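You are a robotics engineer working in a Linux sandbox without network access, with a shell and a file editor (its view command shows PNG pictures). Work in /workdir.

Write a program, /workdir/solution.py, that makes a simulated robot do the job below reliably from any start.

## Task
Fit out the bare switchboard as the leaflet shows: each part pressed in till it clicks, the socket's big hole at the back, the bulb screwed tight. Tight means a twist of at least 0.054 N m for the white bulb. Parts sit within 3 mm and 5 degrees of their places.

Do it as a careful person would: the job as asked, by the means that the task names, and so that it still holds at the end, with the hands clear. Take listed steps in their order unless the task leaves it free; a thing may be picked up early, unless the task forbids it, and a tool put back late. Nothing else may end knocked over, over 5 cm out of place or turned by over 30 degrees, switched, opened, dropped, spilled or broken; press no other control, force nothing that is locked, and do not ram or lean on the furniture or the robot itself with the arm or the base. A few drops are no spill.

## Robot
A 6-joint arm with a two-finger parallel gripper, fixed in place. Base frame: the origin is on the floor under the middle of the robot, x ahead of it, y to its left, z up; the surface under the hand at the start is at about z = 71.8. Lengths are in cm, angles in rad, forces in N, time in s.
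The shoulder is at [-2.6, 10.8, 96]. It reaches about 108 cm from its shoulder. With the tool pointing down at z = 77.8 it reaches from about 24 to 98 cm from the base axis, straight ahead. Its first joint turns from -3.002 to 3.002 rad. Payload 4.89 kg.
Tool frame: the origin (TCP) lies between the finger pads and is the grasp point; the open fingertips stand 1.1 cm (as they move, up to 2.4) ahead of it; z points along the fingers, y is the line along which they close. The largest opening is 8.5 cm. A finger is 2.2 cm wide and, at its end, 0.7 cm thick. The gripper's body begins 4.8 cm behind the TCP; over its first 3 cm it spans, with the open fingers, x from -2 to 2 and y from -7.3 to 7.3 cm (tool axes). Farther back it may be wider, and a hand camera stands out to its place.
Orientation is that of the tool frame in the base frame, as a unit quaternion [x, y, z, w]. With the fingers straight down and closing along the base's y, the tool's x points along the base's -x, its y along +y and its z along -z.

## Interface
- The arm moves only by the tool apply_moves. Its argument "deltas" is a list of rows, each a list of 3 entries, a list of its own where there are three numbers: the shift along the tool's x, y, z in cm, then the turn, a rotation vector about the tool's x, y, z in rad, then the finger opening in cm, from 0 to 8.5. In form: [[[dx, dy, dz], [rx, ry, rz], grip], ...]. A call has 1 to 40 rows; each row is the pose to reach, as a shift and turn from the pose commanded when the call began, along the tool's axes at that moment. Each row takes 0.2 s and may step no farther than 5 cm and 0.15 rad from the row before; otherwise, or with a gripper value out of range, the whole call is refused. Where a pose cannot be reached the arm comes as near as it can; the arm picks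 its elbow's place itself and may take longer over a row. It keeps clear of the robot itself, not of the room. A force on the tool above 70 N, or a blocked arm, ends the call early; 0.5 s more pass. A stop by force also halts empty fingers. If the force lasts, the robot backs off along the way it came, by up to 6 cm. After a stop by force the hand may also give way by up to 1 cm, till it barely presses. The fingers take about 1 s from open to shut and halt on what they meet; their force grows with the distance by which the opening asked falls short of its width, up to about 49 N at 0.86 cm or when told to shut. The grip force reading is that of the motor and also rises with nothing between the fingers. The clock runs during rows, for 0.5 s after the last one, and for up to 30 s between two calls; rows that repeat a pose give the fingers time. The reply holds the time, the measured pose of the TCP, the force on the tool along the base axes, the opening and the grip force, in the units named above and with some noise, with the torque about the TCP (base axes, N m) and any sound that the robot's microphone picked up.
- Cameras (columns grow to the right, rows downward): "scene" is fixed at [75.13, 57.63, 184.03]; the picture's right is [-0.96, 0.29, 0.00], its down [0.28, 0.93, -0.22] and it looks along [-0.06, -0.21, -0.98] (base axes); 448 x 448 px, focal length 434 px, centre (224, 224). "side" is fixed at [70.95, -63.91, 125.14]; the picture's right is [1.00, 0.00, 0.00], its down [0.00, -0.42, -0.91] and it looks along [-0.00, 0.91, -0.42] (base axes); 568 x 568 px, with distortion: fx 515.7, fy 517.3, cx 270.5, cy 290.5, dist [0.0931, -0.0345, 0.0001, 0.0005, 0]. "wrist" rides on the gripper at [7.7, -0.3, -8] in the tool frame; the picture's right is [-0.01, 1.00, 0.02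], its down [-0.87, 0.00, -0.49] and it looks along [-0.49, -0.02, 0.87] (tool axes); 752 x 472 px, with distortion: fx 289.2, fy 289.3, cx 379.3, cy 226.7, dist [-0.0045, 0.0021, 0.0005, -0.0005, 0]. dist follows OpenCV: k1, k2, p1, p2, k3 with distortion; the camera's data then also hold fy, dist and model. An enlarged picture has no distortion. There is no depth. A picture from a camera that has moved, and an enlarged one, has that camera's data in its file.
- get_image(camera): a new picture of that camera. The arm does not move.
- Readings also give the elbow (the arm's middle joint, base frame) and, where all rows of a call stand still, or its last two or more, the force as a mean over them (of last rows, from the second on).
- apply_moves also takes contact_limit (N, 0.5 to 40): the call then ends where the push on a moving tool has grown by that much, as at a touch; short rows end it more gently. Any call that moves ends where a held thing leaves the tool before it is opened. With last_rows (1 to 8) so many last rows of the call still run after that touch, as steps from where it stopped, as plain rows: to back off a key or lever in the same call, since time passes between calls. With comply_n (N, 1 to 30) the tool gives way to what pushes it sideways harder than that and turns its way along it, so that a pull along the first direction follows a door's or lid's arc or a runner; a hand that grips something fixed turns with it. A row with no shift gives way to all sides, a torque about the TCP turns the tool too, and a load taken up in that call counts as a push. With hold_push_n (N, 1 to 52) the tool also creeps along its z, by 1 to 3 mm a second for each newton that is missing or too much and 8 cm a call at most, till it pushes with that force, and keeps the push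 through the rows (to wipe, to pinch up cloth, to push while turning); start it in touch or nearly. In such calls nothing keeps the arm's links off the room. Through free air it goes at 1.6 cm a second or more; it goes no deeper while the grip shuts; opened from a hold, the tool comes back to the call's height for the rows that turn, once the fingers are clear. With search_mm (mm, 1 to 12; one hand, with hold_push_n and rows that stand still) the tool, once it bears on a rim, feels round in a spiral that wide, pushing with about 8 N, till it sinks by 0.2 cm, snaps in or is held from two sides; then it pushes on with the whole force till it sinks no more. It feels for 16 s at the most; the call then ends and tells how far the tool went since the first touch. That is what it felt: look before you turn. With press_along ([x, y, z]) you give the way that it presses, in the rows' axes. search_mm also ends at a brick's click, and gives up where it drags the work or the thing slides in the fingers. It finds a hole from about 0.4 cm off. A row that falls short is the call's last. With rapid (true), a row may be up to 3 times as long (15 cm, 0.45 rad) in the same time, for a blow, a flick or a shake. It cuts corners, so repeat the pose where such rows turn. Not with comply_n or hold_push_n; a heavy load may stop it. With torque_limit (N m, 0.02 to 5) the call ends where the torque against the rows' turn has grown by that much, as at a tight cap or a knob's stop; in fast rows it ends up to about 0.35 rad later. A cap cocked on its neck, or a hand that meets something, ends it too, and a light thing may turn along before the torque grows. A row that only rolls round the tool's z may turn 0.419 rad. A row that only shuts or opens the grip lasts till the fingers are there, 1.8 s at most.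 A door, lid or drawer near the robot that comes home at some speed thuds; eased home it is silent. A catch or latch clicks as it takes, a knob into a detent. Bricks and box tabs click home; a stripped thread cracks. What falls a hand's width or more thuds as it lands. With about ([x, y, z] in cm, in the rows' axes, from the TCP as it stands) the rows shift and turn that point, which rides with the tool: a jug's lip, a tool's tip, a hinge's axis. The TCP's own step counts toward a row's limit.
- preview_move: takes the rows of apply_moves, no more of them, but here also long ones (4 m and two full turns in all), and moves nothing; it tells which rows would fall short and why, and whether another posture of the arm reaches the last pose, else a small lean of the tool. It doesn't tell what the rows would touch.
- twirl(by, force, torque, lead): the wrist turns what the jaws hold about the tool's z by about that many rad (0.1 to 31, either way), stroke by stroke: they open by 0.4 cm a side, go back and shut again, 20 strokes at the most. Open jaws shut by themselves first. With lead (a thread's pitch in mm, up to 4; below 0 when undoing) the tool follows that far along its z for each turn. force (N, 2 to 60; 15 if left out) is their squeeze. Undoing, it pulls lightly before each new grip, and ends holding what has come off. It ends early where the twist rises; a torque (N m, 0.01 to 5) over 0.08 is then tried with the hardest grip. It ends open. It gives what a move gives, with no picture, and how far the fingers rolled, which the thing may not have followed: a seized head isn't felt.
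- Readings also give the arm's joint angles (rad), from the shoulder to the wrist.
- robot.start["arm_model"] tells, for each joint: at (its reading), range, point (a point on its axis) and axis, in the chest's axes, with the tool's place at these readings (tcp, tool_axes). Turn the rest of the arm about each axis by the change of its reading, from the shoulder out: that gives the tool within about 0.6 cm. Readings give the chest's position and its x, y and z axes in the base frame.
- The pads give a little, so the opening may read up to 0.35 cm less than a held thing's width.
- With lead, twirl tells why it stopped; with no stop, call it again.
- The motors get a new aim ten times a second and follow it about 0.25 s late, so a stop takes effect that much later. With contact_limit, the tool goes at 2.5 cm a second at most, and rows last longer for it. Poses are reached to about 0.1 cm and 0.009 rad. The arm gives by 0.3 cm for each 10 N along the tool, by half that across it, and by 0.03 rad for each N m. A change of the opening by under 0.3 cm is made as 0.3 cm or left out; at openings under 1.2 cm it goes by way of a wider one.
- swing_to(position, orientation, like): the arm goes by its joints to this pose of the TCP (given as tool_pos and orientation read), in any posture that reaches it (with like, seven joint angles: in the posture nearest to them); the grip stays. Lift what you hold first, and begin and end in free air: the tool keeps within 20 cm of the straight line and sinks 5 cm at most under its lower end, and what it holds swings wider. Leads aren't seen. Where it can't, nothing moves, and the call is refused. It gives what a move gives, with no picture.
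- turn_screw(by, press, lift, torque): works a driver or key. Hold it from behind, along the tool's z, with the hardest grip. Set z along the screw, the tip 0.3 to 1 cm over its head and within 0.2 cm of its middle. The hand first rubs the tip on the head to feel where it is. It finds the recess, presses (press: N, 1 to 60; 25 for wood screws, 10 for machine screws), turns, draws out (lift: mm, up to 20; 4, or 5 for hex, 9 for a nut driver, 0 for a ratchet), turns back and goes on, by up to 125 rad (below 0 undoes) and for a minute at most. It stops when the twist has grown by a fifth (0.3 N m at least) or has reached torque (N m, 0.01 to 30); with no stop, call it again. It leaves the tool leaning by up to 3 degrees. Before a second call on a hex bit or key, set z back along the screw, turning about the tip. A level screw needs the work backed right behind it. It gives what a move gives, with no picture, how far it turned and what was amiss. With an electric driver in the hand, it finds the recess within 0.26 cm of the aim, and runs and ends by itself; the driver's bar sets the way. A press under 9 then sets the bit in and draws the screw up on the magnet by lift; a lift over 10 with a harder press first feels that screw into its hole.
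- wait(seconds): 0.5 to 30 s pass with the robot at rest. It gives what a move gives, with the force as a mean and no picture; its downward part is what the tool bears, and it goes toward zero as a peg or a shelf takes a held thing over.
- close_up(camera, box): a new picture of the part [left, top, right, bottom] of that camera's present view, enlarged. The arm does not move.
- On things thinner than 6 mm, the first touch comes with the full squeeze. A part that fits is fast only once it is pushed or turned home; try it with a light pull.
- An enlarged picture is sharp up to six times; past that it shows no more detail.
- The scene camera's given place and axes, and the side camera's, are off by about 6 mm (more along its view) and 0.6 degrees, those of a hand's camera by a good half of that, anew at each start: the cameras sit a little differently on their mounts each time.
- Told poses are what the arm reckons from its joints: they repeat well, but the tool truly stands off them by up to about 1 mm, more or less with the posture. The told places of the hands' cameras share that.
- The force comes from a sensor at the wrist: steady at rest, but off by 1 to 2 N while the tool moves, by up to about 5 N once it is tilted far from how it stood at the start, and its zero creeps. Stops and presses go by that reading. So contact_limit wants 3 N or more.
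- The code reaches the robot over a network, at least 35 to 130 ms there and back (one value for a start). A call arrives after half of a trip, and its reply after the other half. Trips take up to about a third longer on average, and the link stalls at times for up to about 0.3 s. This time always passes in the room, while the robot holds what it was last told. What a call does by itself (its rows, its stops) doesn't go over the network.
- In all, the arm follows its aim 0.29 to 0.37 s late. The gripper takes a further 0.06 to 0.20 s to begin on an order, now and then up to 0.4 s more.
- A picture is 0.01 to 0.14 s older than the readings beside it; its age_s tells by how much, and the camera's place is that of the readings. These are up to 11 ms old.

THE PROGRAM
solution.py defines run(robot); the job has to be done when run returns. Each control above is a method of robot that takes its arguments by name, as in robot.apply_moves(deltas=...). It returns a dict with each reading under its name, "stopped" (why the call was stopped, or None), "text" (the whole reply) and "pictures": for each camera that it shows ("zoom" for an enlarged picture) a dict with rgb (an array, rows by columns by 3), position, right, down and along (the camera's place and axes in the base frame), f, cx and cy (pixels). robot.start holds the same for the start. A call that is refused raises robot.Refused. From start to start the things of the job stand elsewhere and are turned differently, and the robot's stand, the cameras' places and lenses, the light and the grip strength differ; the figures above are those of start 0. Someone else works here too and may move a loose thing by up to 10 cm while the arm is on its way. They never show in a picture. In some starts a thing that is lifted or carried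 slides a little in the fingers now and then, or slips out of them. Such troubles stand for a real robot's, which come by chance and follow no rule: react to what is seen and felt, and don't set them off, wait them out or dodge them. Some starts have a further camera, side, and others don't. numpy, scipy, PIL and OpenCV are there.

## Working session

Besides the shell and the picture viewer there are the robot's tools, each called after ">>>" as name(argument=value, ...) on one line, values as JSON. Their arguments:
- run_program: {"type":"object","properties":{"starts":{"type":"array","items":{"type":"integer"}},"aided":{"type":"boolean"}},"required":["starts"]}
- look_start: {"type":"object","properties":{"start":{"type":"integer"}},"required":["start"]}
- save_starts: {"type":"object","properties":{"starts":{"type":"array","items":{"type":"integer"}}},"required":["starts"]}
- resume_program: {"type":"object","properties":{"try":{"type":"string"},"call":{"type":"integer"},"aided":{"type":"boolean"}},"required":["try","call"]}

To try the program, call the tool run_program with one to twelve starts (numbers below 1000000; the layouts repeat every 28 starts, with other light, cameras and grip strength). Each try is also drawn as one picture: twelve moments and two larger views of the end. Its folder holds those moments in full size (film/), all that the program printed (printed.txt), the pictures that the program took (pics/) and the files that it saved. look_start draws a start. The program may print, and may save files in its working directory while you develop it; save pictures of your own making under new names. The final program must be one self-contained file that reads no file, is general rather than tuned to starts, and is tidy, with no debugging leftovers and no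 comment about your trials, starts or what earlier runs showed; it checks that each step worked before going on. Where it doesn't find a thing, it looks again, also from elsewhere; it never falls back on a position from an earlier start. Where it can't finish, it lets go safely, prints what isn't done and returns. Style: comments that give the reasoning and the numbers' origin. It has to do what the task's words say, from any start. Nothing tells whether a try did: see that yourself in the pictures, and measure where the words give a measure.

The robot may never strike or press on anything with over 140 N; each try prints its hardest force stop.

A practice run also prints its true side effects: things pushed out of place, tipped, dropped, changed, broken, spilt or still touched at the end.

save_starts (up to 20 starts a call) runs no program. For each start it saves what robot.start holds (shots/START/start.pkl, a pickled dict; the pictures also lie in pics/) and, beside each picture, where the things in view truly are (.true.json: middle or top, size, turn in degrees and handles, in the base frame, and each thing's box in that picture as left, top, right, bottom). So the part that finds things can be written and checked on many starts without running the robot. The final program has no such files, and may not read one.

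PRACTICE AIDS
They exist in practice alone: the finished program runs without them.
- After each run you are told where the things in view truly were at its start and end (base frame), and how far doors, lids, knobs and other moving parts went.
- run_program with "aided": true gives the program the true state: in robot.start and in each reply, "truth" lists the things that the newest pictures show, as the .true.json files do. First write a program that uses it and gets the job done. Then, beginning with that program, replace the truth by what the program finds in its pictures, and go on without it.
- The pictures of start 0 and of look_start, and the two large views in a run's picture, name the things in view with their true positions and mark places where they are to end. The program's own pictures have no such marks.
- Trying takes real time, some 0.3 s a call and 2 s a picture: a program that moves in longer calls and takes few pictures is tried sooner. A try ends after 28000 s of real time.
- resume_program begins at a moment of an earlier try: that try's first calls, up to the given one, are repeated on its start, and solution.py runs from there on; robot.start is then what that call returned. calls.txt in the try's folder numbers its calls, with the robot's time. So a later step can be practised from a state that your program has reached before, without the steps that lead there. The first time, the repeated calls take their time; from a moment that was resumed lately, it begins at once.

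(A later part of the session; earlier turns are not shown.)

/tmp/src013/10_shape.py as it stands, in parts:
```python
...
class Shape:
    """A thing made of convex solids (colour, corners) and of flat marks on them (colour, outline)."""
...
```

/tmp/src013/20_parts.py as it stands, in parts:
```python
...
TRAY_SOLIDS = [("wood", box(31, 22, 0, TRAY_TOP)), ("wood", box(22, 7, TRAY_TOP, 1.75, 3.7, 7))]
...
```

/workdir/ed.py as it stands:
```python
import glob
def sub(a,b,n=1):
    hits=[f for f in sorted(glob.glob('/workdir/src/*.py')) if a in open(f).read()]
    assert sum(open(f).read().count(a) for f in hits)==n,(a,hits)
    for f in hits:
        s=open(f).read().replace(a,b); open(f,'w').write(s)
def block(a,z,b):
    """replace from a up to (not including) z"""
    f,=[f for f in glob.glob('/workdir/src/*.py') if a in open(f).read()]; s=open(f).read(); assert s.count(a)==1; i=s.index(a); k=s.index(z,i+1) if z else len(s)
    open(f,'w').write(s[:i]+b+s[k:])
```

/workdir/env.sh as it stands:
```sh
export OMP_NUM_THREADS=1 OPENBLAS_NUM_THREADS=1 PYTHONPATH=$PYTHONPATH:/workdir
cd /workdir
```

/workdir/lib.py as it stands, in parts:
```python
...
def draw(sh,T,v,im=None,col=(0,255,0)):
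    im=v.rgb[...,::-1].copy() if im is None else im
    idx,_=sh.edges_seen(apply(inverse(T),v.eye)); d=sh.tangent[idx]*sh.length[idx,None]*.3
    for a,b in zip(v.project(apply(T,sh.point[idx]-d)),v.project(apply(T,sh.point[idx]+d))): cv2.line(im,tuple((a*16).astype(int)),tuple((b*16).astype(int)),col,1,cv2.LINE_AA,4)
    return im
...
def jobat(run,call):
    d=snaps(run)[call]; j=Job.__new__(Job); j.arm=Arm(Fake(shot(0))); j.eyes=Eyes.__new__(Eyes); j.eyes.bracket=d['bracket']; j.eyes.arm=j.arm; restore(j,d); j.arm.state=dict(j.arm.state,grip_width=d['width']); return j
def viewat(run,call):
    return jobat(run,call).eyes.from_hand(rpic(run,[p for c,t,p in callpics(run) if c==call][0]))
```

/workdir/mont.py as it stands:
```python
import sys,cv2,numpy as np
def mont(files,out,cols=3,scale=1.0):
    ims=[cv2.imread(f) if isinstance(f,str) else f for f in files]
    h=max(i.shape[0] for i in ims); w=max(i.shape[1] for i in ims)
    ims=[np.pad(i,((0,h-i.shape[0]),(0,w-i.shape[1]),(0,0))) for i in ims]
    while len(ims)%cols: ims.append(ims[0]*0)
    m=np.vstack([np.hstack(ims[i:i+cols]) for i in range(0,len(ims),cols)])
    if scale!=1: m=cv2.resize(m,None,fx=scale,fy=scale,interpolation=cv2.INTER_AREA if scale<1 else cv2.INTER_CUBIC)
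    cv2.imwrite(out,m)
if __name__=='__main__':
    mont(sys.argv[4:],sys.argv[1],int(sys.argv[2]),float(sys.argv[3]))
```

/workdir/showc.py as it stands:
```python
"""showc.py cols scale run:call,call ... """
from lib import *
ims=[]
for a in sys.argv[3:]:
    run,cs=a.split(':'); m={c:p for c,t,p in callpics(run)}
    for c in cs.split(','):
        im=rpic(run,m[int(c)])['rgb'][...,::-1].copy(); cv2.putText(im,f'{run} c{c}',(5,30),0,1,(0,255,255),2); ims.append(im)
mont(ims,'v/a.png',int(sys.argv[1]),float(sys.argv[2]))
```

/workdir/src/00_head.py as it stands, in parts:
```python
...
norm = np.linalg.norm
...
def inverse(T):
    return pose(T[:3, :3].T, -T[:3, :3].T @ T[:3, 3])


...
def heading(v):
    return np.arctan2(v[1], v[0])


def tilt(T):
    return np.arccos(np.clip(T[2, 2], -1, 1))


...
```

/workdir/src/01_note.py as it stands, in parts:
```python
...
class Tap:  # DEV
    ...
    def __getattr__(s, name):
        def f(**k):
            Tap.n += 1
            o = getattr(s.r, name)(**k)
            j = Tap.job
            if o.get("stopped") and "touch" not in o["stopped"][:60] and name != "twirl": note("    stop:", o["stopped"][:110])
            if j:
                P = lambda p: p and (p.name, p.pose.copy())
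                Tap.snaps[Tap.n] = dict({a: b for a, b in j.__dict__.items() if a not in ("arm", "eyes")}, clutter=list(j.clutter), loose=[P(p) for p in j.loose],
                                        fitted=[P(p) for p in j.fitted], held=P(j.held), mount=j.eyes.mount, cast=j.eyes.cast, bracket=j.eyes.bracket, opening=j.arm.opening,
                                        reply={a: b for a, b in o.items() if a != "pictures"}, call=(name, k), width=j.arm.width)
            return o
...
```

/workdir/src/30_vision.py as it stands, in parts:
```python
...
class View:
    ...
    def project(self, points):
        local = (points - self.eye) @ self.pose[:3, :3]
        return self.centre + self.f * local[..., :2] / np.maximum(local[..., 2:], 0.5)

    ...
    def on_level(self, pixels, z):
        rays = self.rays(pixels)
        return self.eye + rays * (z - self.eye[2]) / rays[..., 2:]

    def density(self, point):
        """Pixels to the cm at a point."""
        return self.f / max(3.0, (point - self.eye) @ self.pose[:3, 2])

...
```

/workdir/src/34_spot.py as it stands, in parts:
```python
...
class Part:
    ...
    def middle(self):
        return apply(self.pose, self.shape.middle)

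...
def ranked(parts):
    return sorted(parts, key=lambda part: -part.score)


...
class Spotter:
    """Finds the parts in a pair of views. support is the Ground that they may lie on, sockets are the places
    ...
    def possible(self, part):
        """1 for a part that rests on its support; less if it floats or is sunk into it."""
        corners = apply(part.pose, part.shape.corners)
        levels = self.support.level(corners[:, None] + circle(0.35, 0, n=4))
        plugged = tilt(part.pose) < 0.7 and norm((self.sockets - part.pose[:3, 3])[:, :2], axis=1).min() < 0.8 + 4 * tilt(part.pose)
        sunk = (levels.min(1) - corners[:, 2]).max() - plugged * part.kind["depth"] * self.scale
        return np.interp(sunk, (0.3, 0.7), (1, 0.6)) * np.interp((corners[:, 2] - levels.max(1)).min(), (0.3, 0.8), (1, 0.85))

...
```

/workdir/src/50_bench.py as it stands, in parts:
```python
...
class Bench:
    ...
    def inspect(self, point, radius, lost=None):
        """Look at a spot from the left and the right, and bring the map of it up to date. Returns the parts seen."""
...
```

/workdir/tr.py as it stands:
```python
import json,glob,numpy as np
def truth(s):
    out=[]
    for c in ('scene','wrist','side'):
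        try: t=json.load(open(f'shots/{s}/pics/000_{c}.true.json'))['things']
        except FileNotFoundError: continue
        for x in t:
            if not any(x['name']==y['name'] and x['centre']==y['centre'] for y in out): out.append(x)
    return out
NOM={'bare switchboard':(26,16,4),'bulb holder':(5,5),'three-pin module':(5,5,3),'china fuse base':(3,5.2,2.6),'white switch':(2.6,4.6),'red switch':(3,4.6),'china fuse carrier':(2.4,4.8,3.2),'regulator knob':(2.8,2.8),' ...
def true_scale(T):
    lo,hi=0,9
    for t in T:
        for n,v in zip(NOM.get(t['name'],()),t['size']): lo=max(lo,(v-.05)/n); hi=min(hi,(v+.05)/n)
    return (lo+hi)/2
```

>>> run_program(starts=[0,2,7,10,11,23,26,5,6,8,9,12])

```text
start 0: the program ran to its end; ended at 760 s after 473 calls; force stops 0; side effects: none; picture: runs/014_start0/film.png
truly, at the start (base frame, cm): bare switchboard middle [69.4, 37.1, 73.7], turned -31.0 degrees; bulb holder middle [43.6, 61.9, 74.5], turned -55.0 degrees; three-pin module middle [47.6, 74.9, 74.0], turned -175.0 degrees; china fuse base middle [45.9, 54.1, 73.8], turned 121.0 degrees; pilot lamp middle [40.6, 51.1, 73.6], turned -44.0 degrees; white switch middle [31.2, 59.1, 73.2], turned 35.0 degrees; white switch middle [46.4, 47.6, 74.0], turned 136.0 degrees; fan regulator middle [39.2, 68.3, 74.2], turned -55.0 degrees; red switch middle [53.1, 50.0, 74.0], turned 32.0 degrees; china fuse carrier middle [53.3, 60.4, 74.1], turned 123.0 degrees; regulator knob middle [36.5, 60.8, 73.5], turned 100.0 degrees; blue adaptor middle [49.1, 66.6, 74.3], turned -55.0 degrees; white bulb middle [62.4, 59.3, 73.6], turned 160.0 degrees; fittings board middle [45.8, 59.8, 72.7], turned -55.0 degrees
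truly, at the end (base frame, cm): 
truly, parts that move: matchbox tray slides from 0 (shut) to 34 (open) mm: 0 at the start, 0 to 0 on the way, 0 at the end
All parts are fitted, and the bulb is tight.

start 2: the program ran to its end; ended at 913 s after 523 calls; force stops 0; side effects: none; picture: runs/014_start2/film.png
truly, at the start (base frame, cm): bare switchboard middle [67.6, 43.3, 74.7], turned -38.0 degrees; bulb holder middle [37.8, 65.3, 75.5], turned 163.0 degrees; three-pin module middle [38.0, 81.1, 75.0], turned 76.0 degrees; china fuse base middle [41.0, 56.7, 74.8], turned -100.0 degrees; pilot lamp middle [37.5, 48.9, 73.8], turned 106.0 degrees; white switch middle [29.3, 68.1, 75.0], turned -14.0 degrees; white switch middle [44.5, 46.7, 75.0], turned 120.0 degrees; fan regulator middle [34.3, 71.0, 75.2], turned -61.0 degrees; red switch middle [49.2, 51.8, 75.0], turned -179.0 degrees; china fuse carrier middle [54.0, 67.7, 74.3], turned 49.0 degrees; regulator knob middle [34.1, 59.7, 74.5], turned -131.0 degrees; blue adaptor middle [43.3, 71.3, 75.3], turned -44.0 degrees; white bulb middle [53.8, 61.2, 77.0], turned 66.0 degrees
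truly, at the end (base frame, cm): bare switchboard middle [63.3, 36.0, 74.7], turned -24.0 degrees; bulb holder middle [57.3, 42.1, 77.2], turned 131.0 degrees; three-pin module middle [71.9, 35.7, 76.7], turned -24.0 degrees; china fuse base middle [62.9, 39.7, 76.5], turned -24.0 degrees; pilot lamp middle [66.8, 37.9, 76.6], turned 167.0 degrees; white switch middle [53.2, 36.3, 76.7], turned -24.0 degrees; white switch middle [57.3, 34.5, 76.7], turned 157.0 degrees; fan regulator middle [63.1, 32.0, 76.9], turned 156.0 degrees; red switch middle [69.1, 29.3, 76.7], turned 156.0 degrees; china fuse carrier middle [62.9, 39.7, 78.3], turned 157.0 degrees; regulator knob middle [63.1, 32.0, 78.5], turned 175.0 degrees; blue adaptor middle [72.0, 35.9, 78.5], turned -24.0 degrees; white bulb middle [57.3, 42.1, 81.1], turned -37.0 degrees; fittings board middle [41.4, 63.9, 73.7], turned -44.0 degrees; eggshell half middle [76.0, 58.7, 74.0], turned 169.0 degrees; eggshell half middle [80.9, 55.4, 74.0], turned -100.0 degrees
truly, parts that move: matchbox tray slides from 0 (shut) to 34 (open) mm: 0 at the start, 0 to 0 on the way, 0 at the end
All parts are fitted, and the bulb is tight.

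start 7: the program ran to its end; ended at 961 s after 571 calls; force stops 2, the hardest at 70 N; side effects: none; picture: runs/014_start7/film.png
truly, at the start (base frame, cm): bare switchboard middle [83.1, 45.3, 74.5], turned -59.0 degrees; bulb holder middle [51.3, 80.0, 75.4], turned -57.0 degrees; three-pin module middle [46.7, 72.2, 74.8], turned -57.0 degrees; china fuse base middle [60.4, 61.0, 74.6], turned 118.0 degrees; pilot lamp middle [50.1, 62.4, 74.3], turned 129.0 degrees; white switch middle [38.6, 69.3, 74.7], turned 76.0 degrees; white switch middle [55.3, 50.2, 74.7], turned -84.0 degrees; fan regulator middle [53.1, 68.4, 75.0], turned -47.0 degrees; red switch middle [63.8, 56.7, 74.7], turned 106.0 degrees; china fuse carrier middle [62.4, 50.3, 74.5], turned 139.0 degrees; regulator knob middle [68.6, 69.5, 73.8], turned -170.0 degrees; blue adaptor middle [57.8, 73.3, 75.1], turned -46.0 degrees; white bulb middle [69.0, 61.4, 77.0], turned -90.0 degrees
truly, at the end (base frame, cm): bare switchboard middle [82.9, 45.2, 74.5], turned -59.0 degrees; bulb holder middle [81.3, 54.7, 77.4], turned -46.0 degrees; three-pin module middle [90.6, 39.4, 76.7], turned -59.0 degrees; china fuse base middle [84.9, 48.9, 76.5], turned 121.0 degrees; pilot lamp middle [87.4, 44.7, 76.6], turned -98.0 degrees; white switch middle [76.5, 47.6, 76.6], turned 122.0 degrees; white switch middle [73.8, 51.9, 76.8], turned -58.0 degrees; fan regulator middle [80.1, 41.6, 76.9], turned -59.0 degrees; red switch middle [84.0, 35.4, 76.6], turned 121.0 degrees; china fuse carrier middle [84.9, 48.9, 78.5], turned -59.0 degrees; regulator knob middle [80.1, 41.6, 78.7], turned 147.0 degrees; blue adaptor middle [90.7, 39.5, 78.8], turned -59.0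 degrees; white bulb middle [81.3, 54.7, 81.7], turned 99.0 degrees; blue jar lid middle [102.6, 53.6, 84.2], turned -44.0 degrees; eggshell half middle [94.3, 55.0, 73.5], turned -105.0 degrees; turmeric jar middle [102.6, 53.6, 78.5], turned -44.0 degrees
truly, parts that move: matchbox tray slides from 0 (shut) to 38 (open) mm: 0 at the start, 0 to 0 on the way, 0 at the end
Trying again: the fingers did not close on the pilot lamp as they should.
All parts are fitted, and the bulb is tight.

start 10: the program ran to its end; ended at 951 s after 578 calls; force stops 0; side effects: none; picture: runs/014_start10/film.png
truly, at the start (base frame, cm): bare switchboard middle [82.2, 34.0, 74.3], turned -55.0 degrees; bulb holder middle [48.7, 66.4, 75.2], turned -150.0 degrees; three-pin module middle [38.4, 59.4, 74.4], turned 100.0 degrees; china fuse base middle [55.9, 46.9, 74.4], turned 79.0 degrees; pilot lamp middle [60.3, 40.8, 74.2], turned 106.0 degrees; white switch middle [41.6, 51.4, 74.6], turned -28.0 degrees; white switch middle [57.1, 38.2, 74.6], turned 121.0 degrees; fan regulator middle [52.5, 52.5, 74.8], turned 106.0 degrees; red switch middle [64.5, 42.3, 74.6], turned 40.0 degrees; china fuse carrier middle [50.2, 44.4, 74.3], turned -169.0 degrees; regulator knob middle [46.1, 50.8, 74.1], turned 43.0 degrees; blue adaptor middle [60.7, 63.4, 74.1], turned -135.0 degrees; white bulb middle [65.9, 61.9, 74.2], turned -68.0 degrees
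truly, at the end (base frame, cm): 
truly, parts that move: matchbox tray slides from 0 (shut) to 35 (open) mm: 0 at the start, 0 to 0 on the way, 0 at the end; minus key slides from 0 (shut) to 2 (open) mm: -0 at the start, -0 to -0 on the way, -0 at the end; brass gas spindle turns from 0 (shut) to 160 (open) degrees: 0 at the start, 0 to 0 on the way, 0 at the end
Trying again: the white switch is no longer where it was.
Trying again: the bulb has slipped out of the fingers.
Looking for the bulb.
All parts are fitted, and the bulb is tight.

start 11: the program ran to its end; ended at 1009 s after 569 calls; force stops 2, the hardest at 70 N; side effects: none; picture: runs/014_start11/film.png
truly, at the start (base frame, cm): bare switchboard middle [77.8, 38.1, 73.6], turned -48.0 degrees; bulb holder middle [50.9, 72.0, 74.5], turned -158.0 degrees; three-pin module middle [55.6, 80.4, 73.7], turned -118.0 degrees; china fuse base middle [61.5, 52.2, 73.8], turned 123.0 degrees; pilot lamp middle [52.9, 53.6, 73.5], turned 126.0 degrees; white switch middle [44.0, 68.8, 73.9], turned 125.0 degrees; white switch middle [55.9, 47.2, 73.9], turned -16.0 degrees; fan regulator middle [51.3, 63.7, 74.1], turned -156.0 degrees; red switch middle [58.6, 57.8, 73.9], turned 144.0 degrees; china fuse carrier middle [59.2, 41.8, 72.9], turned -7.0 degrees; regulator knob middle [48.3, 56.9, 73.4], turned -177.0 degrees; blue adaptor middle [60.1, 68.4, 74.2], turned -61.0 degrees; white bulb middle [69.5, 68.3, 73.5], turned -95.0 degrees
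truly, at the end (base frame, cm): bare switchboard middle [79.6, 41.8, 73.6], turned -46.0 degrees; bulb holder middle [76.3, 50.1, 76.3], turned 158.0 degrees; three-pin module middle [87.8, 38.2, 75.7], turned -46.0 degrees; china fuse base middle [80.7, 45.5, 75.5], turned 134.0 degrees; pilot lamp middle [83.8, 42.3, 75.7], turned 47.0 degrees; white switch middle [70.1, 46.2, 75.7], turned 134.0 degrees; white switch middle [73.3, 42.8, 75.7], turned -46.0 degrees; fan regulator middle [77.8, 38.1, 75.9], turned 134.0 degrees; red switch middle [82.6, 33.2, 75.7], turned 134.0 degrees; china fuse carrier middle [80.7, 45.5, 77.4], turned 135.0 degrees; regulator knob middle [77.8, 38.1, 77.5], turned -158.0 degrees; blue adaptor middle [87.9, 38.2, 77.6], turned -46.0 degrees; white bulb middle [76.3, 50.2, 80.2], turned -124.0 degrees; spent match middle [78.0, 64.6, 71.8], turned 140.0 degrees; spent match middle [77.8, 68.3, 71.8], turned -1.0 degrees; minus key middle [99.0, 68.9, 89.7], slid to -0.0 (shut 0.0, open 0.2)
truly, parts that move: brass gas spindle turns from 0 (shut) to 160 (open) degrees: 0 at the start, 0 to 0 on the way, 0 at the end; matchbox tray slides from 0 (shut) to 37 (open) mm: 0 at the start, 0 to 0 on the way, 0 at the end; minus key slides from 0 (shut) to 2 (open) mm: -0 at the start, -0 to -0 on the way, -0 at the end
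All parts are fitted, and the bulb is tight.

start 23: the program ran to its end; ended at 907 s after 528 calls; force stops 1, the hardest at 70 N; side effects: none; picture: runs/014_start23/film.png
truly, at the start (base frame, cm): bare switchboard middle [77.5, 55.4, 73.3], turned -48.0 degrees; bulb holder middle [35.7, 74.5, 74.2], turned 170.0 degrees; three-pin module middle [39.9, 82.0, 73.6], turned -60.0 degrees; china fuse base middle [47.6, 66.3, 73.4], turned 70.0 degrees; pilot lamp middle [44.0, 59.7, 73.6], turned 33.0 degrees; white switch middle [31.6, 68.3, 73.6], turned 35.0 degrees; white switch middle [48.0, 58.0, 73.6], turned 0.0 degrees; fan regulator middle [40.9, 70.2, 73.8], turned -41.0 degrees; red switch middle [55.0, 63.7, 73.6], turned 144.0 degrees; china fuse carrier middle [54.3, 73.8, 73.7], turned 146.0 degrees; regulator knob middle [30.2, 76.8, 72.3], turned 19.0 degrees; blue adaptor middle [53.6, 84.0, 72.8], turned 14.0 degrees; white bulb middle [63.6, 74.2, 73.7], turned 99.0 degrees
truly, at the end (base frame, cm): bare switchboard middle [77.3, 55.5, 73.3], turned -47.0 degrees; bulb holder middle [73.9, 64.2, 76.0], turned 150.0 degrees; three-pin module middle [85.7, 51.6, 75.5], turned -47.0 degrees; china fuse base middle [78.4, 59.4, 75.3], turned 133.0 degrees; pilot lamp middle [81.6, 56.0, 75.4], turned 46.0 degrees; white switch middle [70.7, 56.6, 75.4], turned -47.0 degrees; white switch middle [67.4, 60.1, 75.4], turned -47.0 degrees; fan regulator middle [75.4, 51.6, 75.7], turned -138.0 degrees; red switch middle [80.2, 46.4, 75.4], turned 133.0 degrees; china fuse carrier middle [78.4, 59.4, 77.2], turned 133.0 degrees; regulator knob middle [75.4, 51.6, 77.4], turned 77.0 degrees; blue adaptor middle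 [85.8, 51.7, 77.4], turned -47.0 degrees; white bulb middle [73.9, 64.2, 80.2], turned -69.0 degrees; blue jar lid middle [98.3, 61.3, 83.1], turned -23.0 degrees; eggshell half middle [85.3, 68.0, 72.5], turned -124.0 degrees; spent match middle [89.8, 61.0, 71.4], turned -8.0 degrees
truly, parts that move: matchbox tray slides from 0 (shut) to 35 (open) mm: 0 at the start, 0 to 0 on the way, 0 at the end
All parts are fitted, and the bulb is tight.

start 26: the program ran to its end; ended at 914 s after 532 calls; force stops 1, the hardest at 70 N; side effects: none; picture: runs/014_start26/film.png
truly, at the start (base frame, cm): bare switchboard middle [79.7, 35.7, 74.2], turned -57.0 degrees; bulb holder middle [50.8, 63.7, 75.0], turned 156.0 degrees; three-pin module middle [53.1, 80.0, 74.4], turned 11.0 degrees; china fuse base middle [58.6, 53.7, 74.3], turned -149.0 degrees; pilot lamp middle [50.1, 55.8, 74.1], turned 110.0 degrees; white switch middle [38.3, 69.5, 74.3], turned -103.0 degrees; white switch middle [53.1, 49.8, 74.5], turned 86.0 degrees; fan regulator middle [43.8, 75.1, 74.5], turned 114.0 degrees; red switch middle [54.5, 59.1, 74.5], turned 52.0 degrees; china fuse carrier middle [59.5, 41.1, 73.5], turned -58.0 degrees; regulator knob middle [45.1, 61.4, 74.0], turned 145.0 degrees; blue adaptor middle [58.2, 70.1, 74.8], turned -60.0 degrees; white bulb middle [68.9, 65.0, 74.1], turned 16.0 degrees
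truly, at the end (base frame, cm): bare switchboard middle [79.7, 35.7, 74.2], turned -57.0 degrees; bulb holder middle [78.1, 44.0, 76.7], turned 118.0 degrees; three-pin module middle [86.6, 30.7, 76.2], turned -57.0 degrees; china fuse base middle [81.4, 38.9, 76.0], turned 123.0 degrees; pilot lamp middle [83.7, 35.3, 76.1], turned -82.0 degrees; white switch middle [74.0, 37.7, 76.1], turned -57.0 degrees; white switch middle [71.6, 41.5, 76.1], turned 123.0 degrees; fan regulator middle [77.4, 32.5, 76.3], turned 33.0 degrees; red switch middle [80.9, 27.0, 76.1], turned 123.0 degrees; china fuse carrier middle [81.4, 38.9, 77.8], turned -57.0 degrees; regulator knob middle [77.4, 32.5, 77.9], turned 130.0 degrees; blue adaptor middle [86.8, 30.8, 77.9], turned -57.0 degrees; white bulb middle [78.1, 44.0, 80.5], turned 50.0 degrees; blue jar lid middle [100.4, 49.5, 84.2], turned -52.0 degrees; eggshell half middle [90.6, 58.1, 73.5], turned 148.0 degrees; eggshell half middle [92.5, 53.7, 73.5], turned -162.0 degrees
truly, parts that move: matchbox tray slides from 0 (shut) to 39 (open) mm: 0 at the start, 0 to 0 on the way, 0 at the end
Looking for the regulator.
Trying again: no clear way there.
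All parts are fitted, and the bulb is tight.

start 5: the program ran to its end; ended at 745 s after 446 calls; force stops 0; side effects: none; picture: runs/014_start5/film.png
truly, at the start (base frame, cm): bare switchboard middle [74.7, 42.6, 74.3], turned -47.0 degrees; bulb holder middle [35.3, 53.8, 75.2], turned 41.0 degrees; three-pin module middle [40.2, 76.4, 74.6], turned 170.0 degrees; china fuse base middle [48.4, 55.0, 74.4], turned 114.0 degrees; pilot lamp middle [41.2, 53.0, 74.5], turned 154.0 degrees; white switch middle [34.2, 61.9, 74.5], turned -7.0 degrees; white switch middle [44.6, 49.0, 74.5], turned 106.0 degrees; fan regulator middle [43.1, 60.5, 74.8], turned -135.0 degrees; red switch middle [55.1, 50.2, 74.5], turned 89.0 degrees; china fuse carrier middle [53.4, 62.9, 74.7], turned 142.0 degrees; regulator knob middle [51.5, 43.0, 74.0], turned -121.0 degrees; blue adaptor middle [41.2, 68.2, 74.9], turned -38.0 degrees; white bulb middle [54.9, 71.2, 74.1], turned 176.0 degrees; fittings board middle [45.7, 59.8, 73.1], turned -38.0 degrees
truly, at the end (base frame, cm): bare switchboard middle [74.7, 42.6, 74.3], turned -46.0 degrees; bulb holder middle [71.2, 51.4, 77.0], turned -23.0 degrees; three-pin module middle [83.3, 38.6, 76.5], turned -46.0 degrees; china fuse base middle [75.8, 46.6, 76.3], turned 134.0 degrees; pilot lamp middle [79.1, 43.1, 76.4], turned 108.0 degrees; white switch middle [67.9, 43.7, 76.4], turned -47.0 degrees; white switch middle [64.5, 47.3, 76.4], turned 134.0 degrees; fan regulator middle [72.7, 38.6, 76.6], turned 134.0 degrees; red switch middle [77.7, 33.3, 76.4], turned -46.0 degrees; china fuse carrier middle [75.8, 46.6, 78.2], turned 134.0 degrees; regulator knob middle [72.7,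 38.6, 78.4], turned -167.0 degrees; blue adaptor middle [83.4, 38.8, 78.4], turned -46.0 degrees; white bulb middle [71.2, 51.4, 81.3], turned -75.0 degrees; minus key middle [86.8, 77.0, 90.2], slid to -0.0 (shut 0.0, open 0.2); eggshell half middle [81.7, 63.9, 73.4], turned 160.0 degrees; eggshell half middle [84.6, 60.1, 73.4], turned 30.0 degrees
truly, parts that move: power key slides from 0 (shut) to 2 (open) mm: -0 at the start, -0 to -0 on the way, -0 at the end; matchbox tray slides from 0 (shut) to 35 (open) mm: 0 at the start, 0 to 0 on the way, 0 at the end; minus key slides from 0 (shut) to 2 (open) mm: -0 at the start, -0 to -0 on the way, -0 at the end
All parts are fitted, and the bulb is tight.

start 6: the program ran to its end; ended at 1095 s after 524 calls; force stops 0; side effects: none; picture: runs/014_start6/film.png
truly, at the start (base frame, cm): bare switchboard middle [77.5, 44.0, 74.4], turned -45.0 degrees; bulb holder middle [47.0, 58.0, 75.3], turned -146.0 degrees; three-pin module middle [48.9, 80.9, 74.7], turned 36.0 degrees; china fuse base middle [50.8, 67.7, 74.5], turned -134.0 degrees; pilot lamp middle [36.0, 65.6, 74.2], turned -93.0 degrees; white switch middle [35.8, 69.7, 74.7], turned -122.0 degrees; white switch middle [56.1, 50.1, 74.7], turned -122.0 degrees; fan regulator middle [42.9, 75.8, 74.9], turned -29.0 degrees; red switch middle [56.1, 61.8, 74.7], turned 56.0 degrees; china fuse carrier middle [62.0, 72.8, 74.8], turned 40.0 degrees; regulator knob middle [40.8, 63.7, 74.1], turned -113.0 degrees; blue adaptor middle [54.6, 74.6, 75.0], turned -45.0 degrees; white bulb middle [66.4, 62.7, 77.0], turned 12.0 degrees
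truly, at the end (base frame, cm): bare switchboard middle [77.5, 44.0, 74.4], turned -45.0 degrees; bulb holder middle [73.7, 53.2, 77.3], turned -132.0 degrees; three-pin module middle [86.6, 40.1, 76.7], turned -46.0 degrees; china fuse base middle [78.6, 48.2, 76.5], turned -45.0 degrees; pilot lamp middle [82.1, 44.6, 76.6], turned 116.0 degrees; white switch middle [70.5, 45.0, 76.6], turned 135.0 degrees; white switch middle [66.8, 48.7, 76.6], turned -45.0 degrees; fan regulator middle [75.6, 39.8, 76.8], turned 44.0 degrees; red switch middle [80.9, 34.5, 76.6], turned 135.0 degrees; china fuse carrier middle [62.0, 72.8, 74.8], turned 40.0 degrees; regulator knob middle [40.8, 63.7, 74.1], turned -113.0 degrees; blue adaptor middle [54.6, 74.6, 75.0], turned -45.0 degrees; white bulb middle [66.4, 62.7, 77.0], turned 12.0 degrees; fittings board middle [52.2, 66.1, 73.2], turned -45.0 degrees
truly, parts that move: matchbox tray slides from 0 (shut) to 34 (open) mm: 0 at the start, 0 to 0 on the way, 0 at the end; black gas knob turns from 0 (shut) to 160 (open) degrees: 0 at the start, 0 to 0 on the way, 0 at the end
Looking for the fuse carrier.
Looking for the fuse carrier.
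Looking for the fuse carrier.
Giving up: the fuse carrier is nowhere to be seen.
Not fitted: fuse carrier, knob, adaptor, bulb.

start 8: the program ran to its end; ended at 939 s after 548 calls; force stops 0; side effects: none; picture: runs/014_start8/film.png
truly, at the start (base frame, cm): bare switchboard middle [75.1, 49.2, 73.4], turned -39.0 degrees; bulb holder middle [36.3, 74.0, 74.2], turned -126.0 degrees; three-pin module middle [40.6, 80.5, 73.7], turned -149.0 degrees; china fuse base middle [47.5, 61.5, 73.5], turned 55.0 degrees; pilot lamp middle [31.1, 65.5, 72.7], turned -162.0 degrees; white switch middle [36.6, 61.8, 73.6], turned 24.0 degrees; white switch middle [48.8, 51.8, 73.6], turned -14.0 degrees; fan regulator middle [40.3, 67.2, 73.8], turned 70.0 degrees; red switch middle [53.3, 58.6, 73.6], turned 121.0 degrees; china fuse carrier middle [50.2, 82.6, 72.6], turned -174.0 degrees; regulator knob middle [44.0, 55.8, 73.1], turned -130.0 degrees; blue adaptor middle [47.0, 74.9, 73.9], turned -52.0 degrees; white bulb middle [56.7, 64.0, 75.6], turned 174.0 degrees; switchboard leaflet middle [95.5, 19.1, 84.3], turned -54.0 degrees
truly, at the end (base frame, cm): bare switchboard middle [75.1, 49.2, 73.4], turned -39.0 degrees; bulb holder middle [70.9, 56.7, 75.9], turned -143.0 degrees; three-pin module middle [83.3, 46.6, 75.4], turned -39.0 degrees; china fuse base middle [75.6, 52.9, 75.2], turned 141.0 degrees; pilot lamp middle [79.0, 50.1, 75.3], turned 171.0 degrees; white switch middle [65.4, 52.2, 75.3], turned -40.0 degrees; white switch middle [68.9, 49.3, 75.3], turned -39.0 degrees; fan regulator middle [73.8, 45.3, 75.5], turned 140.0 degrees; red switch middle [78.9, 41.2, 75.3], turned -39.0 degrees; china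 fuse carrier middle [75.6, 52.9, 77.0], turned 140.0 degrees; regulator knob middle [73.8, 45.3, 77.1], turned 176.0 degrees; blue adaptor middle [83.4, 46.7, 77.2], turned -39.0 degrees; white bulb middle [70.9, 56.7, 79.7], turned 33.0 degrees; minus key middle [90.6, 77.2, 89.5], slid to -0.0 (shut 0.0, open 0.2); eggshell half middle [82.2, 59.2, 72.6], turned -161.0 degrees; spent match middle [68.5, 77.2, 71.6], turned 132.0 degrees
truly, parts that move: power key slides from 0 (shut) to 2 (open) mm: -0 at the start, -0 to -0 on the way, -0 at the end; matchbox tray slides from 0 (shut) to 37 (open) mm: 0 at the start, 0 to 0 on the way, 0 at the end; minus key slides from 0 (shut) to 2 (open) mm: -0 at the start, -0 to -0 on the way, -0 at the end
Trying again: the bulb holder has slipped out of the fingers.
Looking for the bulb holder.
All parts are fitted, and the bulb is tight.

start 9: the program ran to its end; ended at 789 s after 455 calls; force stops 0; side effects: none; picture: runs/014_start9/film.png
truly, at the start (base frame, cm): bare switchboard middle [70.1, 42.5, 74.0], turned 44.0 degrees; bulb holder middle [45.2, 62.0, 74.9], turned -62.0 degrees; three-pin module middle [45.4, 79.7, 74.3], turned 180.0 degrees; china fuse base middle [49.3, 57.3, 74.1], turned 104.0 degrees; pilot lamp middle [38.7, 56.3, 73.8], turned 2.0 degrees; white switch middle [32.9, 67.7, 74.2], turned 143.0 degrees; white switch middle [48.6, 47.5, 74.2], turned 105.0 degrees; fan regulator middle [39.1, 72.1, 74.5], turned -29.0 degrees; red switch middle [56.0, 53.6, 74.2], turned 121.0 degrees; china fuse carrier middle [56.3, 63.8, 74.4], turned 130.0 degrees; regulator knob middle [34.0, 62.2, 73.7], turned -5.0 degrees; blue adaptor middle [50.9,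 70.4, 74.6], turned -50.0 degrees; white bulb middle [61.5, 57.7, 76.5], turned -141.0 degrees
truly, at the end (base frame, cm): bare switchboard middle [70.1, 42.5, 74.0], turned 44.0 degrees; bulb holder middle [61.0, 38.9, 76.8], turned -77.0 degrees; three-pin module middle [74.1, 51.4, 76.2], turned 44.0 degrees; china fuse base middle [66.1, 43.6, 76.0], turned 44.0 degrees; pilot lamp middle [69.6, 47.1, 76.2], turned 20.0 degrees; white switch middle [69.0, 35.6, 76.2], turned 44.0 degrees; white switch middle [65.3, 32.1, 76.2], turned 44.0 degrees; fan regulator middle [74.2, 40.5, 76.4], turned 44.0 degrees; red switch middle [79.6, 45.7, 76.2], turned 44.0 degrees; china fuse carrier middle [66.1, 43.6, 78.0], turned 44.0 degrees; regulator knob middle [74.2, 40.5, 78.2], turned -82.0 degrees; blue adaptor middle [74.0, 51.5, 78.2], turned 44.0 degrees; white bulb middle [61.0, 38.9, 81.2], turned -56.0 degrees; fittings board middle [47.8, 62.2, 72.8], turned -50.0 degrees; spent match middle [70.8, 69.0, 71.9], turned -11.0 degrees; eggshell half middle [87.3, 51.5, 73.0], turned -126.0 degrees
truly, parts that move: power key slides from 0 (shut) to 2 (open) mm: -0 at the start, -0 to -0 on the way, -0 at the end; matchbox tray slides from 0 (shut) to 33 (open) mm: 0 at the start, 0 to 0 on the way, 0 at the end
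All parts are fitted, and the bulb is tight.

start 12: the program ran to its end; ended at 895 s after 518 calls; force stops 0; side effects: none; picture: runs/014_start12/film.png
truly, at the start (base frame, cm): bare switchboard middle [70.7, 48.4, 73.4], turned -36.0 degrees; bulb holder middle [45.0, 73.9, 74.3], turned -55.0 degrees; three-pin module middle [44.7, 90.5, 73.5], turned 4.0 degrees; china fuse base middle [55.4, 66.9, 73.5], turned 31.0 degrees; pilot lamp middle [53.3, 54.4, 72.5], turned -91.0 degrees; white switch middle [33.0, 74.3, 73.7], turned -107.0 degrees; white switch middle [50.2, 58.9, 73.7], turned 163.0 degrees; fan regulator middle [34.7, 82.2, 73.9], turned 88.0 degrees; red switch middle [48.5, 68.9, 73.7], turned 149.0 degrees; china fuse carrier middle [39.1, 71.7, 73.4], turned 37.0 degrees; regulator knob middle [43.7, 63.7, 73.2], turned -149.0 degrees; blue adaptor middle [47.7, 81.1, 74.0], turned -40.0 degrees; white bulb middle [59.1, 71.2, 75.8], turned 142.0 degrees
truly, at the end (base frame, cm): bare switchboard middle [70.8, 48.4, 73.4], turned -36.0 degrees; bulb holder middle [66.0, 55.9, 76.0], turned -62.0 degrees; three-pin module middle [79.4, 46.2, 75.5], turned -36.0 degrees; china fuse base middle [71.2, 52.2, 75.3], turned -36.0 degrees; pilot lamp middle [74.8, 49.6, 75.4], turned -136.0 degrees; white switch middle [60.6, 50.9, 75.4], turned -36.0 degrees; white switch middle [64.4, 48.2, 75.4], turned 144.0 degrees; fan regulator middle [69.7, 44.4, 75.6], turned 54.0 degrees; red switch middle [75.2, 40.4, 75.4], turned 144.0 degrees; china fuse carrier middle [71.2, 52.2, 77.1], turned -36.0 degrees; regulator knob middle [69.7, 44.4, 77.3], turned -155.0 degrees; blue adaptor middle [79.5, 46.4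, 77.3], turned -37.0 degrees; white bulb middle [66.0, 55.9, 80.0], turned -152.0 degrees; spent match middle [67.3, 79.4, 71.6], turned -45.0 degrees; eggshell half middle [82.7, 67.0, 72.7], turned -150.0 degrees; eggshell half middle [83.8, 60.1, 72.7], turned -145.0 degrees
truly, parts that move: matchbox tray slides from 0 (shut) to 34 (open) mm: 0 at the start, 0 to 0 on the way, 0 at the end
All parts are fitted, and the bulb is tight.
```

```bash
cd /workdir && . ./env.sh && for s in 7 11 23 26; do grep -B4 -A2 "stop:.*force" runs/014_start$s/log.txt | grep -v "stop:.*\(sank\|grown\)" | cut -c1-120 | sed 's/  */ /g'; echo; done | head -70; for s in 2 11; do grep -n "board" runs/014_start$s/log.txt | awk '{print}' | head -5 | cut -c1-100; done; ./lg 014_start6 "== fuse carrier" 14 170; grep -m4 "seen" runs/014_start6/log.txt | cut -c1-250
```

```text
4 leaflet 0.78 [97.87 9.83 72.17] -0.96 0.97
6 board 0.95 [82.3 44.99 78.78] 1.0
15 calibration [-0. -0.14 -0.53 0.4 0. 0. 0.01 -0.65 -0.24 0.15 -0.02] [0.98 1. 1. 0.99 1. ]
19 stop: stopped in row 11: the force on the tool changed by as much as was asked; the commanded pose now lies on th
21 touch 0.08
23 leaflet 0.8 [96.87 9.4 72.72] -0.96 0.95
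--
54 grip 3.26 3.15 51.1 [-0.55 0.68 1.7 ]
57 held 0.86 0.86 [ 0.01 -0.02 -0.02] [-0. -0. 0.]
60 held 0.89 0.89 [ 0.01 -0.01 -0.02] [-0. -0. 0.]
61 board 0.99 [-0.01 0.01 -0. ]
64 stop: stopped in row 7: the force on the tool changed by as much as was asked; the commanded pose now lies on the
64 touch 1.12 [-0. 0.02] 5.98
65 push 20 0.51 [-2.8 -1.31 10.63] None
66 stop: stopped in row 5: the force on the tool passed its limit at 70 N (the readings are from after the stop); th
66 heard: snap 124.1
66 push 30 0.03 [-5.05 -2.72 25.75] stopped in row 5: the force on the tool passed its limit at 70 N (the readings a
--
86 grip 5.26 5.25 50.1 [ 0.46 0.09 -0.64]
89 held 0.95 0.95 [ 0.01 -0.02 -0.01] [-0. -0.1 0.1]
92 held 0.98 0.98 [ 0. -0. -0.01] [-0. -0.1 0. ]
93 board 0.99 [ 0.02 -0. -0. ]
96 stop: stopped in row 5: the force on the tool changed by as much as was asked; the commanded pose now lies on the
96 touch 1.3 [-0.01 -0.06] 0.19
97 light push 0.99
--
118 grip 3.16 3.15 50.4 [0.18 0.47 0.04]
121 held 0.81 0.81 [-0.02 -0.03 -0.01] [-0. -0. -0.1]
123 held 0.92 0.92 [ 0.01 -0. -0.01] [ 0. -0. -0.]
124 board 0.94 [ 0.02 -0.01 0.01]
127 stop: stopped in row 5: the force on the tool changed by as much as was asked; the commanded pose now lies on th
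127 touch 1.33 [-0.02 -0. ] 0.02
128 light push 0.84
--
162 last look 0.97 [ 0.05 0. -0. ]
165 grip 2.21 2.19 51.2 [ 0.45 -1.11 0.1 ]
168 held 0.97 0.97 [ 0. -0.03 0. ] [0. 0. 0.]
170 held 0.93 0.93 [ 0. -0. -0.] [0. 0. 0.]
172 stop: stopped in row 8: the force on the tool changed by as much as was asked; the commanded pose now lies on th
172 set down [ 0.04 -0.03 0.09] 0.0 66.16
179 seen [('pilot lamp', 0.87, 0)] 0
--
184 grip 2.21 2.19 50.9 [-0.19 -0.05 0.59]
187 held 0.98 0.98 [-0.01 -0.03 -0.01] [-0. 0. 0.]
190 held 0.97 0.97 [ 0. -0. -0.] [-0. -0. 0.]
191 board 0.93 [ 0.04 -0.01 -0. ]
194 stop: stopped in row 7: the force on the tool changed by as much as was asked; the commanded pose now lies on th
194 touch 1.12 [ 0. -0.03] 0.04
203 board 0.91 [-0. 0.03 0. ]
203 last look 0.92 [-0.01 0. 0.04]
205 stop: stopped in row 8: the force on the tool changed by as much as was asked; the commanded pose now lies on th
206 push 20 0.43 [-2.87 -2.13 15.97] None
207 stop: stopped in row 3: the force on the tool passed its limit at 70 N (the readings are from after the stop); t
207 heard: snap 347.3
207 push 30 0.03 [-11.81 -3.67 47.6 ] stopped in row 3: the force on the tool passed its limit at 70 N (the readin
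--
223 grip 2.73 2.73 50.8 [-0.14 -0.17 0.82]
226 held 0.84 0.84 [ 0.01 -0.03 -0. ] [-0. -0. 0.1]
228 held 0.83 0.83 [-0. -0. -0.01] [-0. -0.1 0. ]
229 board 0.92 [-0.03 -0.05 -0. ]
232 stop: stopped in row 10: the force on the tool changed by as much as was asked; the commanded pose now lies on t
232 touch 0.4 [ 0.02 -0.01] 0.09
241 board 0.81 [-0.02 -0.01 0. ]
241 last look 0.78 [-0.09 -0.01 -0.16]
243 stop: stopped in row 8: the force on the tool changed by as much as was asked; the commanded pose now lies on th
244 push 20 0.28 [-2.96 -1.88 19.65] None
245 push 30 0.26 [-4.65 -3.6 29.96] None
--
263 grip 2.73 2.73 50.7 [ 0.4 -0.61 0.22]
266 held 0.86 0.86 [ 0.01 -0.02 -0. ] [-0. -0. 0.2]
2:6 board 0.97 [67.36 43.4  76.6 ] 0.94
6:26 board 0.99 [62.67 36.53 76.59] 0.94
23:75     board 0.95 [-0.01 -0.02 -0.  ]
28:88     board 0.86 [0.01 0.01 0.01]
37:104     board 0.99 [-0.    0.03  0.  ]
2:7 board 0.95 [76.99 38.01 77.68] 0.94
6:27 board 0.97 [80.68 42.75 77.49] 0.94
17:63     board 0.97 [0.   0.02 0.  ]
19:71     board 0.97 [ 0.04  0.07 -0.  ]
26:86     board 0.98 [ 0.04 -0.    0.01]
389 == fuse carrier 646.0 80.38
389 !! Looking for the fuse carrier.
391 board 0.91 [-0.01 -0.07 -0. ]
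395 seen [(bulb, 0.96, 0), (adaptor, 0.98, 0)] 12
399 seen [(knob, 0.97, 0)] 12
403 seen [(adaptor, 0.97, 0)] 10
407 seen [(bulb, 0.95, 0)] 10
411 seen [] 11
415 seen [] 11
419 seen [] 12
423 seen [(fuse carrier, 0.6, 0)] 12
427 seen [(adaptor, 0.98, 0)] 13
427 !! Looking for the fuse carrier.
429 board 0.9 [-0. 0.02 -0. ]
431 tray 0.85 [52.23 66.12 71.88] -0.78
33     seen [('red switch', 0.86, 0), ('adaptor', 0.97, 0), ('regulator', 0.92, 0), ('socket', 0.94, 0), ('bulb', 0.95, 0), ('fuse base', 0.88, 0), ('bulb holder', 0.82, 0)] 0
37     seen [('bulb holder', 0.95, 0), ('pilot lamp', 0.86, 89), ('white switch', 0.84, 0), ('knob', 0.95, 0)] 0
41     seen [('adaptor', 0.95, 0), ('socket', 0.92, 0)] 3
45     seen [('bulb', 0.94, 0), ('knob', 0.57, 51)] 3
```

```bash
cd /workdir && . ./env.sh && python3 - <<'E'
from ed import *
sub('''"touch" not in o["stopped"][:60]''','''"changed by as much" not in o["stopped"]''')
E
python3 showc.py 2 0.9 014_start6:39,41,393,395
```

```text
(no output)
```

View /workdir/v/a.png

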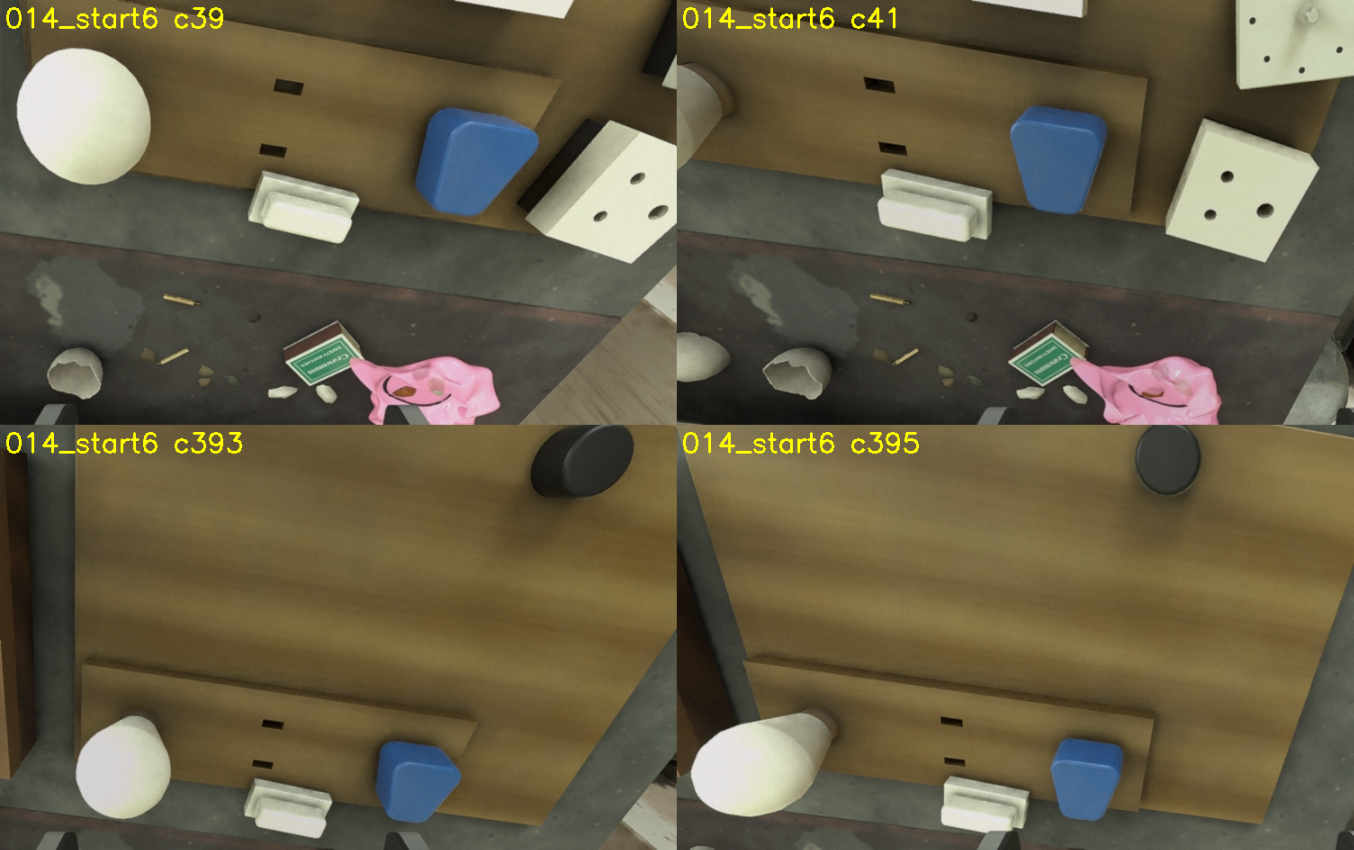

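```bash
cd /workdir && . ./env.sh && cat >> lib.py <<'E'
def say(*a): sys.stdout.write(' '.join(str(round(float(i),2) if isinstance(i,(float,np.floating)) else i) for i in a)+'\n')
def reinspect(run,calls,radius=11,lost=None):
    """replay an inspect; returns job, views, found"""
    j=jobat(run,calls[0]); vs=[viewat(run,c) for c in calls]; it=iter(vs); j.look=lambda *a,**k:next(it)
    return j,vs,j.inspect(vs[0].on_level(vs[0].size/2,j.table+2),radius,lost)
def crop(im,v,p,r=4):
    c=v.project(p); h=r*v.density(p); M=np.array([[200/h,0,200-c[0]*200/h],[0,200/h,200-c[1]*200/h]]); return cv2.warpAffine(im,M,(400,400),flags=cv2.INTER_CUBIC)
E
cat > exp/s1.py <<'E'
from lib import *
import lib
_r=Spotter.refine; ALL=[]
def refine(self,g,*a):
    ps=_r(self,g,*a)
    for p in ranked(ps)[:3]:
        if norm(p.middle[:2]-[62,72.8])<4: say(p.name,p.score,np.array(p.dev),'poss',self.possible(p),'tilt',np.degrees(tilt(p.pose)),p.middle); ALL.append(p)
    return ps
Spotter.refine=refine
j,vs,f=reinspect('014_start6',(39,41),lost='fuse carrier')
best=ranked([p for p in ALL if p.name=='fuse carrier'])
cv2.imwrite('v/a.png',np.hstack([crop(draw(best[0].shape,best[0].pose,v),v,best[0].middle) for v in vs]+[crop(vs[0].rgb[...,::-1],vs[0],best[0].middle)]))
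E
python3 exp/s1.py
```

```text
fuse carrier 0.48 [0.79 1.  ] poss 0.6 tilt 0.0 [61.91 72.79 74.67]
fuse carrier 0.48 [0.79 1.  ] poss 0.6 tilt 0.0 [61.91 72.78 74.66]
fuse carrier 0.46 [0.8 1. ] poss 0.6 tilt 0.96 [61.91 72.79 74.67]
fuse carrier 0.48 [0.8 1. ] poss 0.6 tilt 0.0 [61.91 72.79 74.66]
fuse carrier 0.48 [0.8 1. ] poss 0.6 tilt 0.0 [61.91 72.79 74.66]
fuse carrier 0.48 [0.8 1. ] poss 0.6 tilt 0.0 [61.91 72.79 74.66]
white switch 0.43 [0.46 0.98] poss 1.0 tilt 85.48 [62.47 73.03 74.79]
fuse carrier 0.39 [0.45 0.92] poss 1.0 tilt 100.55 [62.26 72.8  74.88]
white switch 0.37 [0.39 0.96] poss 1.0 tilt 91.74 [62.35 72.82 75.29]
fuse carrier 0.48 [0.79 1.  ] poss 0.6 tilt 0.0 [61.91 72.79 74.67]
fuse carrier 0.48 [0.79 1.  ] poss 0.6 tilt 0.0 [61.91 72.78 74.66]
fuse carrier 0.46 [0.8 1. ] poss 0.6 tilt 0.96 [61.91 72.79 74.67]
fuse carrier 0.29 [0.36 0.87] poss 1.0 tilt 4.92 [61.28 73.76 74.51]
fuse carrier 0.14 [0.28 0.64] poss 1.0 tilt 15.87 [60.16 74.06 75.84]
fuse carrier 0.48 [0.8 1. ] poss 0.6 tilt 0.0 [61.91 72.79 74.66]
fuse carrier 0.48 [0.79 1.  ] poss 0.6 tilt 0.0 [61.91 72.79 74.66]
fuse carrier 0.45 [0.8 1. ] poss 0.6 tilt 1.19 [61.91 72.79 74.67]
fuse carrier 0.16 [0.32 0.63] poss 1.0 tilt 175.02 [60.56 73.78 75.41]
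fuse carrier 0.12 [0.19 0.72] poss 1.0 tilt 92.41 [60.42 73.64 75.24]
fuse carrier 0.29 [0.36 0.87] poss 1.0 tilt 4.92 [61.28 73.76 74.51]
fuse carrier 0.14 [0.27 0.91] poss 0.6 tilt 52.38 [60.9  73.47 74.45]
fuse carrier 0.14 [0.27 0.92] poss 0.6 tilt 52.55 [60.9  73.47 74.45]
```

View /workdir/v/a.png

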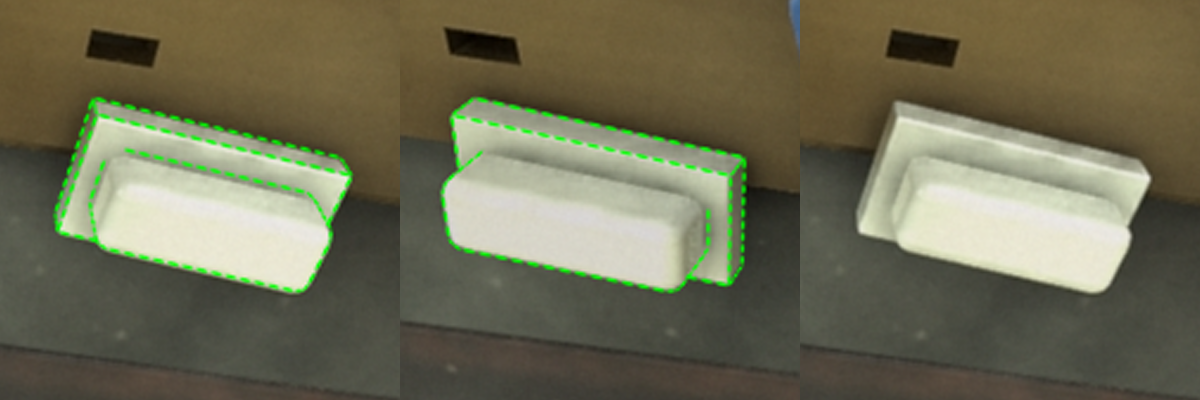

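```bash
cd /workdir && . ./env.sh && cat >> exp/s1.py <<'E'
T=inverse(j.tray)@best[0].pose; say('in tray',T[:3,3]/j.scale,np.degrees(heading(T[:,0])),j.scale,j.table,j.tray[:3,3])
sh=Shape(TRAY_SOLIDS,(),j.scale,1)
cv2.imwrite('v/a.png',np.hstack([draw(sh,j.tray,v) for v in vs]))
E
python3 exp/s1.py | tail -1
```

```text
in tray [ 1.99 10.68  0.84] 85.04 1.08 72.03 [52.22 66.08 72.03]
```

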